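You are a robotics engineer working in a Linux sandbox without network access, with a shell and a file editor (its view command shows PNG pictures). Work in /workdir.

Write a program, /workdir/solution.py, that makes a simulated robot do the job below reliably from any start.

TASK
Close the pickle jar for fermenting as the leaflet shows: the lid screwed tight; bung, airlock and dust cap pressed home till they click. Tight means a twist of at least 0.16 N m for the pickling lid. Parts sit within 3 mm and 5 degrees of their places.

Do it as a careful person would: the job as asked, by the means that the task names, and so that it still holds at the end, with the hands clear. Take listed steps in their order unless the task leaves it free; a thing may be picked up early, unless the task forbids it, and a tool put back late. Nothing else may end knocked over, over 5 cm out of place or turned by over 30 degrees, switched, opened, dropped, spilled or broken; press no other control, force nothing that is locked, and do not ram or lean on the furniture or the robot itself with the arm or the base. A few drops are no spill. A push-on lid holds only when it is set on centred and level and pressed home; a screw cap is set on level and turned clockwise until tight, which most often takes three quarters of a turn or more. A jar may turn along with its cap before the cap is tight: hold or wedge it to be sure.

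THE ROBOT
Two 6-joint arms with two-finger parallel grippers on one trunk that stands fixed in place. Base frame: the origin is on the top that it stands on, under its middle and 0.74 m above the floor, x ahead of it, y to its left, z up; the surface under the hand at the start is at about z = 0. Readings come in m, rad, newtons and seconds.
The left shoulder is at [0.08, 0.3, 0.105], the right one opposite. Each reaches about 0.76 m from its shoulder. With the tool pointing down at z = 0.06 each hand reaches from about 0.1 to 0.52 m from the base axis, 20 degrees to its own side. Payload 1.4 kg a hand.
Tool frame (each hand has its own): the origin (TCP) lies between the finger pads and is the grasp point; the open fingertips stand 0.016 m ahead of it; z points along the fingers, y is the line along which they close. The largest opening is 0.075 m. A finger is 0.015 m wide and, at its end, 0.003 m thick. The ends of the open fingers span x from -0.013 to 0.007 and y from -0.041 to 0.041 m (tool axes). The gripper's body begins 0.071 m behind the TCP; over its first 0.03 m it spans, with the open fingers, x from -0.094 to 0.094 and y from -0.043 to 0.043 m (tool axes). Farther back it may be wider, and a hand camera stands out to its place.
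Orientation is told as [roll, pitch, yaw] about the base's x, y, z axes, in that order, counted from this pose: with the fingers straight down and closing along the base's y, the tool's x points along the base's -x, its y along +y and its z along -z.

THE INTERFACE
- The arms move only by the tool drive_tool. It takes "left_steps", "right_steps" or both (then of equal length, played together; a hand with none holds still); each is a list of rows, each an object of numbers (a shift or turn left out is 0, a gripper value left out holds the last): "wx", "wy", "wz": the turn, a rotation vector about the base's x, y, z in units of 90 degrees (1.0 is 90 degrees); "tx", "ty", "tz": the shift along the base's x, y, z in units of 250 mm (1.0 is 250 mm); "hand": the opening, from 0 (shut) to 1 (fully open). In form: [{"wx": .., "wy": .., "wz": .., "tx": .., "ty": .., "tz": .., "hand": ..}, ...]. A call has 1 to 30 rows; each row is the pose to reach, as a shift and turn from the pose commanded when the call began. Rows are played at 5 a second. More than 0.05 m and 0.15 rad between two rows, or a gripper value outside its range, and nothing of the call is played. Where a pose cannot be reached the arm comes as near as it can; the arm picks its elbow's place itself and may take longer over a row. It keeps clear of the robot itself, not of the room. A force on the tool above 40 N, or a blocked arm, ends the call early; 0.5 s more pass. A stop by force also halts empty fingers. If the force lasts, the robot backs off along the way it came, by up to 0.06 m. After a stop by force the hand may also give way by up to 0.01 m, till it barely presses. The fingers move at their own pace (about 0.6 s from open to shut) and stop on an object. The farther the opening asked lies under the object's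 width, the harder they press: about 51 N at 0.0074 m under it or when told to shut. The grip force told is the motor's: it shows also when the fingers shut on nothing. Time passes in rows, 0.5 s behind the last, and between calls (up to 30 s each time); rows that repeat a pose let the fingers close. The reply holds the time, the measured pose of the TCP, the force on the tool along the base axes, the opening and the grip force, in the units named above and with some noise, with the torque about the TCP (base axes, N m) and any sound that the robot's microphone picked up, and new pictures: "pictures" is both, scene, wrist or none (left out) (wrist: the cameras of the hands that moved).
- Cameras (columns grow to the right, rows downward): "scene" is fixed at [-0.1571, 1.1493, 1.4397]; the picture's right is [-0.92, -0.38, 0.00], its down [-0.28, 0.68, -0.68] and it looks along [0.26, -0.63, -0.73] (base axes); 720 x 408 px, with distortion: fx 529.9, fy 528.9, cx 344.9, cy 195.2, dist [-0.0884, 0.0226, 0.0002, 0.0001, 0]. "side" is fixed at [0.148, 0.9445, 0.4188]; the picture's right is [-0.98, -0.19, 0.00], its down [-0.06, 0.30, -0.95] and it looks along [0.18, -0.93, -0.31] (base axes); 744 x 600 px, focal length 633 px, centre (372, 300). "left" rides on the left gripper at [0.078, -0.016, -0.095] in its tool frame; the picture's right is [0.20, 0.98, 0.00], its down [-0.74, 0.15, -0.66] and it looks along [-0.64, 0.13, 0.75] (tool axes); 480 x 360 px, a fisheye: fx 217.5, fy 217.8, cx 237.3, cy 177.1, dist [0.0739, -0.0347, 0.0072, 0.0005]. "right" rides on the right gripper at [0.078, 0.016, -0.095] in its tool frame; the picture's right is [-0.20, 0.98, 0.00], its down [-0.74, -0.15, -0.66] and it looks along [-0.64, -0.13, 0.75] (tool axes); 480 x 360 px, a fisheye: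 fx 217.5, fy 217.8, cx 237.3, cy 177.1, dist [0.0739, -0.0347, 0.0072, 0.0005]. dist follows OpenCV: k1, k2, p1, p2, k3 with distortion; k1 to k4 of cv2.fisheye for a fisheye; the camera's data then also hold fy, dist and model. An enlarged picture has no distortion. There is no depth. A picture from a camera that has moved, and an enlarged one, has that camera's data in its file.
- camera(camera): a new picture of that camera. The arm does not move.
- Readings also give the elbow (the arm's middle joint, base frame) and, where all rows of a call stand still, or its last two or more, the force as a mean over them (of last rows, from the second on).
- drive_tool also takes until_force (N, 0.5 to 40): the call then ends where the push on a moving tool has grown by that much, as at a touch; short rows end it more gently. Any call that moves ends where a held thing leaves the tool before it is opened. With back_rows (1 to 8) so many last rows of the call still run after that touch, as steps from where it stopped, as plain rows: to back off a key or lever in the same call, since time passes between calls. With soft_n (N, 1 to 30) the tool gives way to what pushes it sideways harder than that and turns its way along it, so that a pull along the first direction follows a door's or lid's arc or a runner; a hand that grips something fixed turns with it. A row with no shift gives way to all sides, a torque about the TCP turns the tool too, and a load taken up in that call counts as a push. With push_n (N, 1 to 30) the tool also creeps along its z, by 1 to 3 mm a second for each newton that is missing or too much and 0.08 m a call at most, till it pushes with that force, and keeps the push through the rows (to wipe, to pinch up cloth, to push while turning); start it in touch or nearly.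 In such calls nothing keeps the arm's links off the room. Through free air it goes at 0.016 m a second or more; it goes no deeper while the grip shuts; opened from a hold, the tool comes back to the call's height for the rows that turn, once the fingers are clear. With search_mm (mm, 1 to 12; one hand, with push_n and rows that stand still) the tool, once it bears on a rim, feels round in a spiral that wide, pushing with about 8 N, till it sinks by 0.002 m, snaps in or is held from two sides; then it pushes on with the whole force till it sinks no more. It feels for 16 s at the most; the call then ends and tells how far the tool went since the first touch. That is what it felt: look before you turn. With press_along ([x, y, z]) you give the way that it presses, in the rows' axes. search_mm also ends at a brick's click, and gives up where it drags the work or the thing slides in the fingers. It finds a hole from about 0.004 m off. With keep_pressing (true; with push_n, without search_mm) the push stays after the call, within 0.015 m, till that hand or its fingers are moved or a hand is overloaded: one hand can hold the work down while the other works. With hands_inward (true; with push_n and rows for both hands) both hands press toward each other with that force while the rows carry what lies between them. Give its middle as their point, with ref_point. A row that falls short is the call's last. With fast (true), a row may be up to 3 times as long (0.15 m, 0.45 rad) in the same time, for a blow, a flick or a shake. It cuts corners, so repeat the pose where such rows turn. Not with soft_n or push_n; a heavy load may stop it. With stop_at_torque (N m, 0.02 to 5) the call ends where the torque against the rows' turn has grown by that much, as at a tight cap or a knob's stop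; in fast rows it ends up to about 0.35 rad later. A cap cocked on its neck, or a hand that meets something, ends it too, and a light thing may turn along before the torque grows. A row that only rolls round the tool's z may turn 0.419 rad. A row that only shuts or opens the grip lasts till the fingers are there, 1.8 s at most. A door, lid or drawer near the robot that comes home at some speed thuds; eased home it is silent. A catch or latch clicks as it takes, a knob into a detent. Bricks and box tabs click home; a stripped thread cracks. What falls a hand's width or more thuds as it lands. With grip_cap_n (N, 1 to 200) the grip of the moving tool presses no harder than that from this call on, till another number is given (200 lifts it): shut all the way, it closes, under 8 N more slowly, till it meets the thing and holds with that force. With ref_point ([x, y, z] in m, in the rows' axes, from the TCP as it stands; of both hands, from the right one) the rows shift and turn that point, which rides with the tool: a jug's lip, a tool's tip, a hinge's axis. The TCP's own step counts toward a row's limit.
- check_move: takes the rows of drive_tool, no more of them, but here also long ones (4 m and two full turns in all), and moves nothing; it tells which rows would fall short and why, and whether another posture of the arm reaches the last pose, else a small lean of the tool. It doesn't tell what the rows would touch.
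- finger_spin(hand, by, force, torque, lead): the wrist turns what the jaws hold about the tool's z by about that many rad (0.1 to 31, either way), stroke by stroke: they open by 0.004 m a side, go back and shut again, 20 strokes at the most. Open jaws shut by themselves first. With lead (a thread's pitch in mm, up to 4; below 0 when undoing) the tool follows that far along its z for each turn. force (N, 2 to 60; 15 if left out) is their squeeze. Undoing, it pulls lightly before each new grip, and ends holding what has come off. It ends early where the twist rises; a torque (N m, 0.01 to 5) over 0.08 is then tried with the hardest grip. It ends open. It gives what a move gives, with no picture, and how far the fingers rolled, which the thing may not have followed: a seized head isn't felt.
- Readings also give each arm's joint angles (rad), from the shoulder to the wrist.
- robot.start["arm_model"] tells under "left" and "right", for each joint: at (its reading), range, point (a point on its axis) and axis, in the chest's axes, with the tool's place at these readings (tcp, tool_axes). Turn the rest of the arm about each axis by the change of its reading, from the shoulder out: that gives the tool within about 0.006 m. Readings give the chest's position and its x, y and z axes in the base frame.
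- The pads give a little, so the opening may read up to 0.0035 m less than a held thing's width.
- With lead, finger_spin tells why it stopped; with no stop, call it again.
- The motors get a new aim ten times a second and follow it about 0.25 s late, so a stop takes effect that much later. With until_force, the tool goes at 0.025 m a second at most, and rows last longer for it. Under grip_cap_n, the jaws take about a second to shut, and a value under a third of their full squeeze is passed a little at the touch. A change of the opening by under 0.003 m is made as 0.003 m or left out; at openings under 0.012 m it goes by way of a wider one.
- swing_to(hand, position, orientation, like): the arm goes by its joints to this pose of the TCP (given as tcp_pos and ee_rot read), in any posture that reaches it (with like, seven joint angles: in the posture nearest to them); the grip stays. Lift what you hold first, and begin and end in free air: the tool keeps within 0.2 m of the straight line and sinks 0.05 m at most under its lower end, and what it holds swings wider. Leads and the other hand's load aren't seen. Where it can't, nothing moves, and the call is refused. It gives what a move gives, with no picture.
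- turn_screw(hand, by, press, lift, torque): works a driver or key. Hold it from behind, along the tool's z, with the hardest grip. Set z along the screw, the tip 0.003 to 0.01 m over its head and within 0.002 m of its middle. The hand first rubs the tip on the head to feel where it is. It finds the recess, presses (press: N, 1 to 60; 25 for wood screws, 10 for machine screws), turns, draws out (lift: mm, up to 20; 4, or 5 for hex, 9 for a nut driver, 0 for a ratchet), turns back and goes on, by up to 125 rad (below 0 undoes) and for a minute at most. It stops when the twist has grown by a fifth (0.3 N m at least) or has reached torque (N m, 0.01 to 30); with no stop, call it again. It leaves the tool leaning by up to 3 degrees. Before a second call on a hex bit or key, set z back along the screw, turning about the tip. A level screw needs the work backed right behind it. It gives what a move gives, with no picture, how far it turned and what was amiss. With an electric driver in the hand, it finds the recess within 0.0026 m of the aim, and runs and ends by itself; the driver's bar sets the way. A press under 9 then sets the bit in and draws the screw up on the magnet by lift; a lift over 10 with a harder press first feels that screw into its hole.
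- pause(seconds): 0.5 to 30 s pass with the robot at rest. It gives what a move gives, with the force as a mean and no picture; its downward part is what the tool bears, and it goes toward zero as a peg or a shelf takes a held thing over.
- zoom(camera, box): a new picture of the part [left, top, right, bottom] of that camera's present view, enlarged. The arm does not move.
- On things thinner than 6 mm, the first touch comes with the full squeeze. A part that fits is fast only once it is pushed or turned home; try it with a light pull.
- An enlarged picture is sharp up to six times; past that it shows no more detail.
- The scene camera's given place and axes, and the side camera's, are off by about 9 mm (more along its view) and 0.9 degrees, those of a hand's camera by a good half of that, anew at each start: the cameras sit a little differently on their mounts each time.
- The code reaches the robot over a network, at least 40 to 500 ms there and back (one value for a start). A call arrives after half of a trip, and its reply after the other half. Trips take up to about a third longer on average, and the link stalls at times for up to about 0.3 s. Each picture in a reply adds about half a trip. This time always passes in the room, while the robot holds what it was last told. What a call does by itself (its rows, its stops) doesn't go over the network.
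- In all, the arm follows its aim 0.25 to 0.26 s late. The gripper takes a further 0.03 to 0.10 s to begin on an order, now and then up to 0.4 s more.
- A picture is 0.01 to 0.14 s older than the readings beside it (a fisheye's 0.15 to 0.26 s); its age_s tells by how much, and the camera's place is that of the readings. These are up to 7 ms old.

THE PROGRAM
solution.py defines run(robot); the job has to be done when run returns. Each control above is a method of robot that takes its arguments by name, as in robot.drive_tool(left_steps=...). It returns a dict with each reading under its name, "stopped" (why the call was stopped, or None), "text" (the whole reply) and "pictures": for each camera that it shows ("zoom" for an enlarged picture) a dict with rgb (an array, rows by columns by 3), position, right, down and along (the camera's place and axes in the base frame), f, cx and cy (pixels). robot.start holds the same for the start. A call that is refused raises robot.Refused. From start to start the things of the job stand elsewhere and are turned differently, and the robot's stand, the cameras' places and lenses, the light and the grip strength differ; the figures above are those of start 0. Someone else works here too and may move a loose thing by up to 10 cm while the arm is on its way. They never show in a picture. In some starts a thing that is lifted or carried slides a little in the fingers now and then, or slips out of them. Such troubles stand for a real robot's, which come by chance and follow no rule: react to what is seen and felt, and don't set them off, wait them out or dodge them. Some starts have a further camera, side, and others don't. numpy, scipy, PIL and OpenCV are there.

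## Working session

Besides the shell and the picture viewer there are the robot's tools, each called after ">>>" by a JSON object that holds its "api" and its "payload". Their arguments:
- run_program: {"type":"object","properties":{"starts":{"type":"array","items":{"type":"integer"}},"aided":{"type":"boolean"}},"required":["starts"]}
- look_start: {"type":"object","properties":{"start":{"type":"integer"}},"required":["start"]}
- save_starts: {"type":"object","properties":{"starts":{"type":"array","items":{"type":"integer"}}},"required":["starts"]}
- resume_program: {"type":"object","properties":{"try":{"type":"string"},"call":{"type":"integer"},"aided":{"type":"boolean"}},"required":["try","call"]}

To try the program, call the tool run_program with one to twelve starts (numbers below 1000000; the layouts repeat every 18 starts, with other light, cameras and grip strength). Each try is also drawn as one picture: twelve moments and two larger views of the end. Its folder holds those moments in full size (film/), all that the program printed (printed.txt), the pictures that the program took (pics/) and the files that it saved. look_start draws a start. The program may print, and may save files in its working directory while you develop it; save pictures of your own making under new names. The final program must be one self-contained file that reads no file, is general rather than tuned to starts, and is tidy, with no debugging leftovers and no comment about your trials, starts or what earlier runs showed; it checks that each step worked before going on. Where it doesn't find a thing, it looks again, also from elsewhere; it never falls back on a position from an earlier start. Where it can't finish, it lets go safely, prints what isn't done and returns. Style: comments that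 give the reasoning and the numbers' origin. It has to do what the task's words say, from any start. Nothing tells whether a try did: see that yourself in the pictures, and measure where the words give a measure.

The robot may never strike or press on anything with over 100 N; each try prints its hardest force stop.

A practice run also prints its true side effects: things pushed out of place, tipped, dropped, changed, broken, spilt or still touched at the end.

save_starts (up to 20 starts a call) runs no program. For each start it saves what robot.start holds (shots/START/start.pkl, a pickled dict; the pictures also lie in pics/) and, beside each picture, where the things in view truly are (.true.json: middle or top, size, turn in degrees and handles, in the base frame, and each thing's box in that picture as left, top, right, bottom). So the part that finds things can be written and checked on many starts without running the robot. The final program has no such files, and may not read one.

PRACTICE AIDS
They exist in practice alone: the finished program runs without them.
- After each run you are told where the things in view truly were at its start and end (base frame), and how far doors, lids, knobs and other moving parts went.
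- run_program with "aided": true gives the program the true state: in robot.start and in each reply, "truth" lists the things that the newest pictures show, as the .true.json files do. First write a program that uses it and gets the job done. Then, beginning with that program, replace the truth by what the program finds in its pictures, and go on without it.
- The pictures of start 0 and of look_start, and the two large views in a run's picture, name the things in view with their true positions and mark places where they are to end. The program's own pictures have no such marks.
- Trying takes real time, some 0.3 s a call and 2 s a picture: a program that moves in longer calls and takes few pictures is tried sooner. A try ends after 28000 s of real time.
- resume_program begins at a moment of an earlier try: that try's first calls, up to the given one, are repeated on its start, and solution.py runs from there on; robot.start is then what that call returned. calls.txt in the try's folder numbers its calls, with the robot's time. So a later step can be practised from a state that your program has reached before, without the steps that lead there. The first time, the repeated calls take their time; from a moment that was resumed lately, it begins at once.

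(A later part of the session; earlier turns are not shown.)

```bash
cd /workdir && ls runs/042_start230/pics/*.png | tail -24; tail -70 runs/042_start230/calls.txt | cut -c1-110; cat dev/sheet.py
```

```text
runs/042_start230/pics/302_zoom.png
runs/042_start230/pics/304_zoom.png
runs/042_start230/pics/306_zoom.png
runs/042_start230/pics/310_zoom.png
runs/042_start230/pics/312_zoom.png
runs/042_start230/pics/315_zoom.png
runs/042_start230/pics/317_zoom.png
runs/042_start230/pics/319_zoom.png
runs/042_start230/pics/321_zoom.png
runs/042_start230/pics/323_zoom.png
runs/042_start230/pics/325_zoom.png
runs/042_start230/pics/328_zoom.png
runs/042_start230/pics/330_right.png
runs/042_start230/pics/331_zoom.png
runs/042_start230/pics/334_zoom.png
runs/042_start230/pics/336_zoom.png
runs/042_start230/pics/340_zoom.png
runs/042_start230/pics/342_zoom.png
runs/042_start230/pics/344_zoom.png
runs/042_start230/pics/346_zoom.png
runs/042_start230/pics/348_zoom.png
runs/042_start230/pics/350_zoom.png
runs/042_start230/pics/353_zoom.png
runs/042_start230/pics/370_zoom.png
259 468.3 s zoom
260 471.8 s check_move
261 475.5 s drive_tool
262 475.7 s camera
263 476.0 s zoom
264 479.5 s drive_tool
265 479.6 s zoom
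266 481.7 s drive_tool
267 481.9 s zoom
268 484.3 s drive_tool
269 486.8 s drive_tool
270 488.8 s drive_tool
271 489.0 s zoom
272 493.2 s drive_tool
273 493.4 s zoom
274 499.7 s drive_tool
275 499.9 s zoom
276 502.4 s drive_tool
277 502.5 s zoom
278 504.6 s drive_tool
279 504.8 s zoom
280 506.8 s drive_tool
281 506.9 s zoom
282 508.9 s drive_tool
283 509.2 s zoom
284 513.1 s drive_tool
285 513.2 s zoom
286 515.9 s drive_tool
287 518.2 s drive_tool
288 518.3 s zoom
289 523.4 s drive_tool
290 523.6 s camera
291 523.9 s zoom
292 527.4 s drive_tool
293 527.5 s zoom
294 529.7 s drive_tool
295 529.8 s zoom
296 531.5 s drive_tool
297 533.0 s drive_tool
298 535.1 s drive_tool
299 535.2 s zoom
300 540.2 s drive_tool
301 540.4 s zoom
302 543.7 s drive_tool
303 543.8 s zoom
304 546.5 s drive_tool
305 546.7 s zoom
306 548.9 s drive_tool
307 549.1 s zoom
308 551.7 s drive_tool
309 552.0 s zoom
310 555.6 s drive_tool
311 555.8 s zoom
312 558.8 s drive_tool
313 561.2 s drive_tool
314 563.3 s drive_tool
315 565.2 s drive_tool
316 567.3 s drive_tool
317 569.1 s drive_tool
318 570.8 s drive_tool
319 573.2 s drive_tool
320 575.1 s drive_tool
321 577.2 s drive_tool
322 579.2 s drive_tool
323 581.1 s drive_tool
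324 583.2 s drive_tool
325 584.7 s drive_tool
326 586.1 s drive_tool
327 586.2 s zoom
328 591.7 s drive_tool
import sys
from PIL import Image,ImageDraw
W,S=int(sys.argv[1]),int(sys.argv[2]);fs=sys.argv[3:]
im=Image.new('RGB',(W*S,((len(fs)+W-1)//W)*S))
for i,f in enumerate(fs):
    a=Image.open(f).convert('RGB');a.thumbnail((S,S));ImageDraw.Draw(a).text((2,2),f.split('start')[1].replace('/pics/',' '),fill=(0,255,255));im.paste(a,((i%W)*S,(i//W)*S))
im.save('/workdir/pics/m.jpg',quality=88)
```

View /workdir/runs/042_start230/film.png

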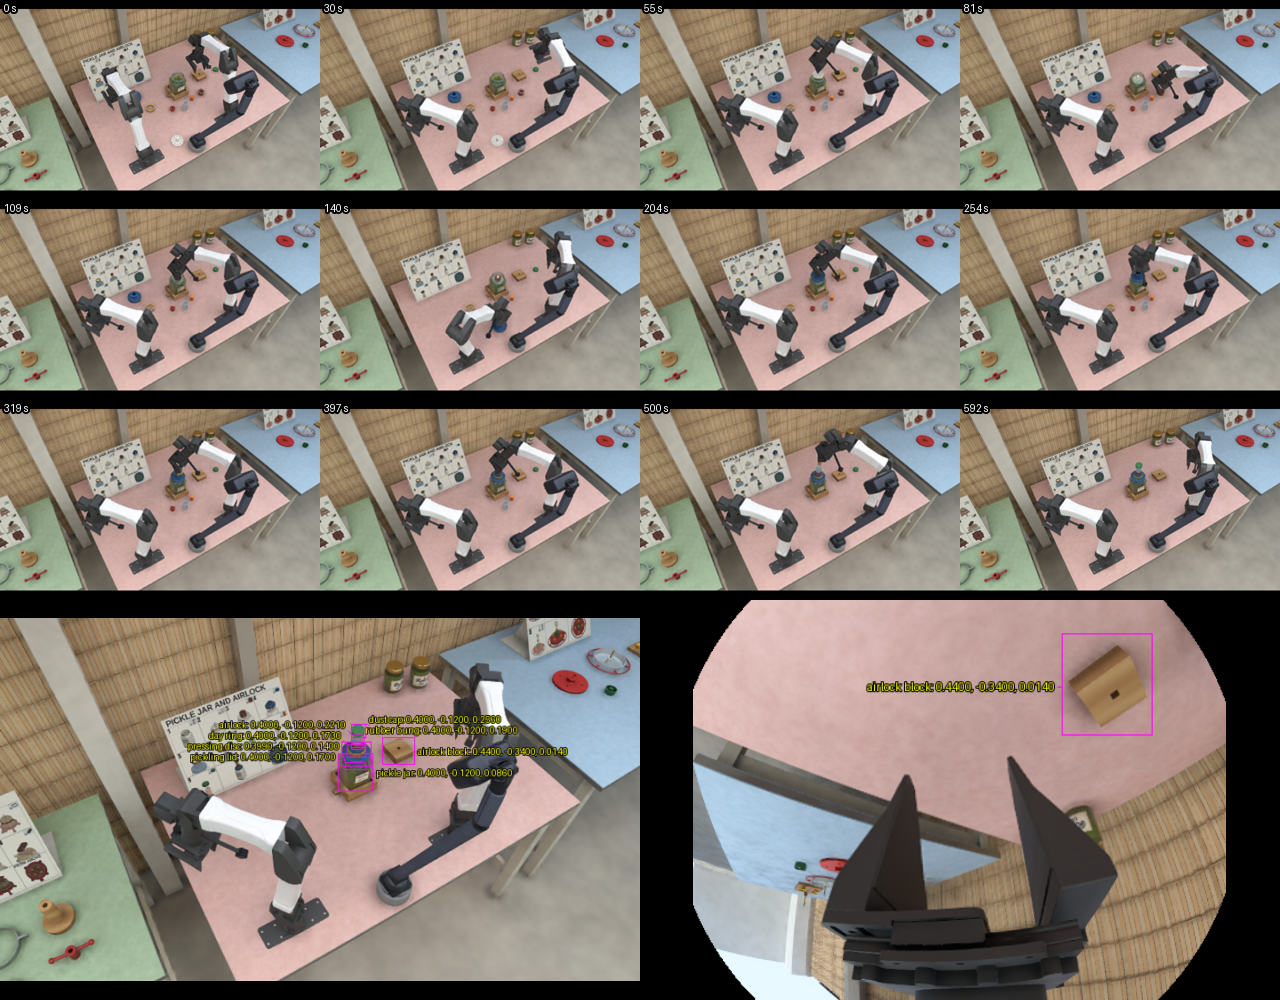

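```bash
cd /workdir && python dev/sheet.py 4 400 runs/042_start230/pics/{325,328,346,348}_zoom.png runs/042_start234/pics/{061_zoom,066_zoom,071_left,072_zoom}.png
```

```text
(no output)
```

View /workdir/pics/m.jpg

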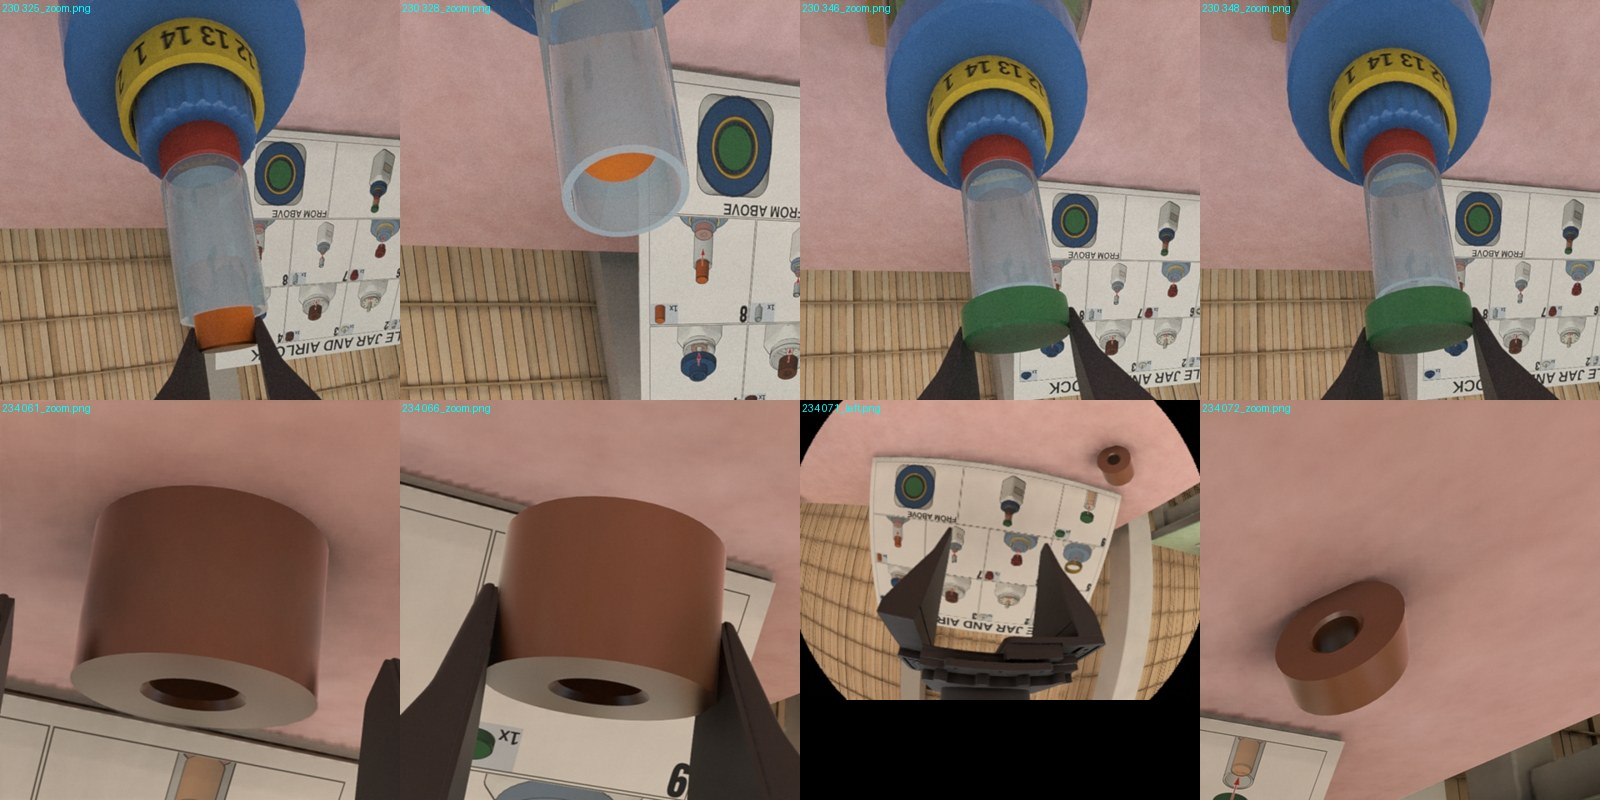

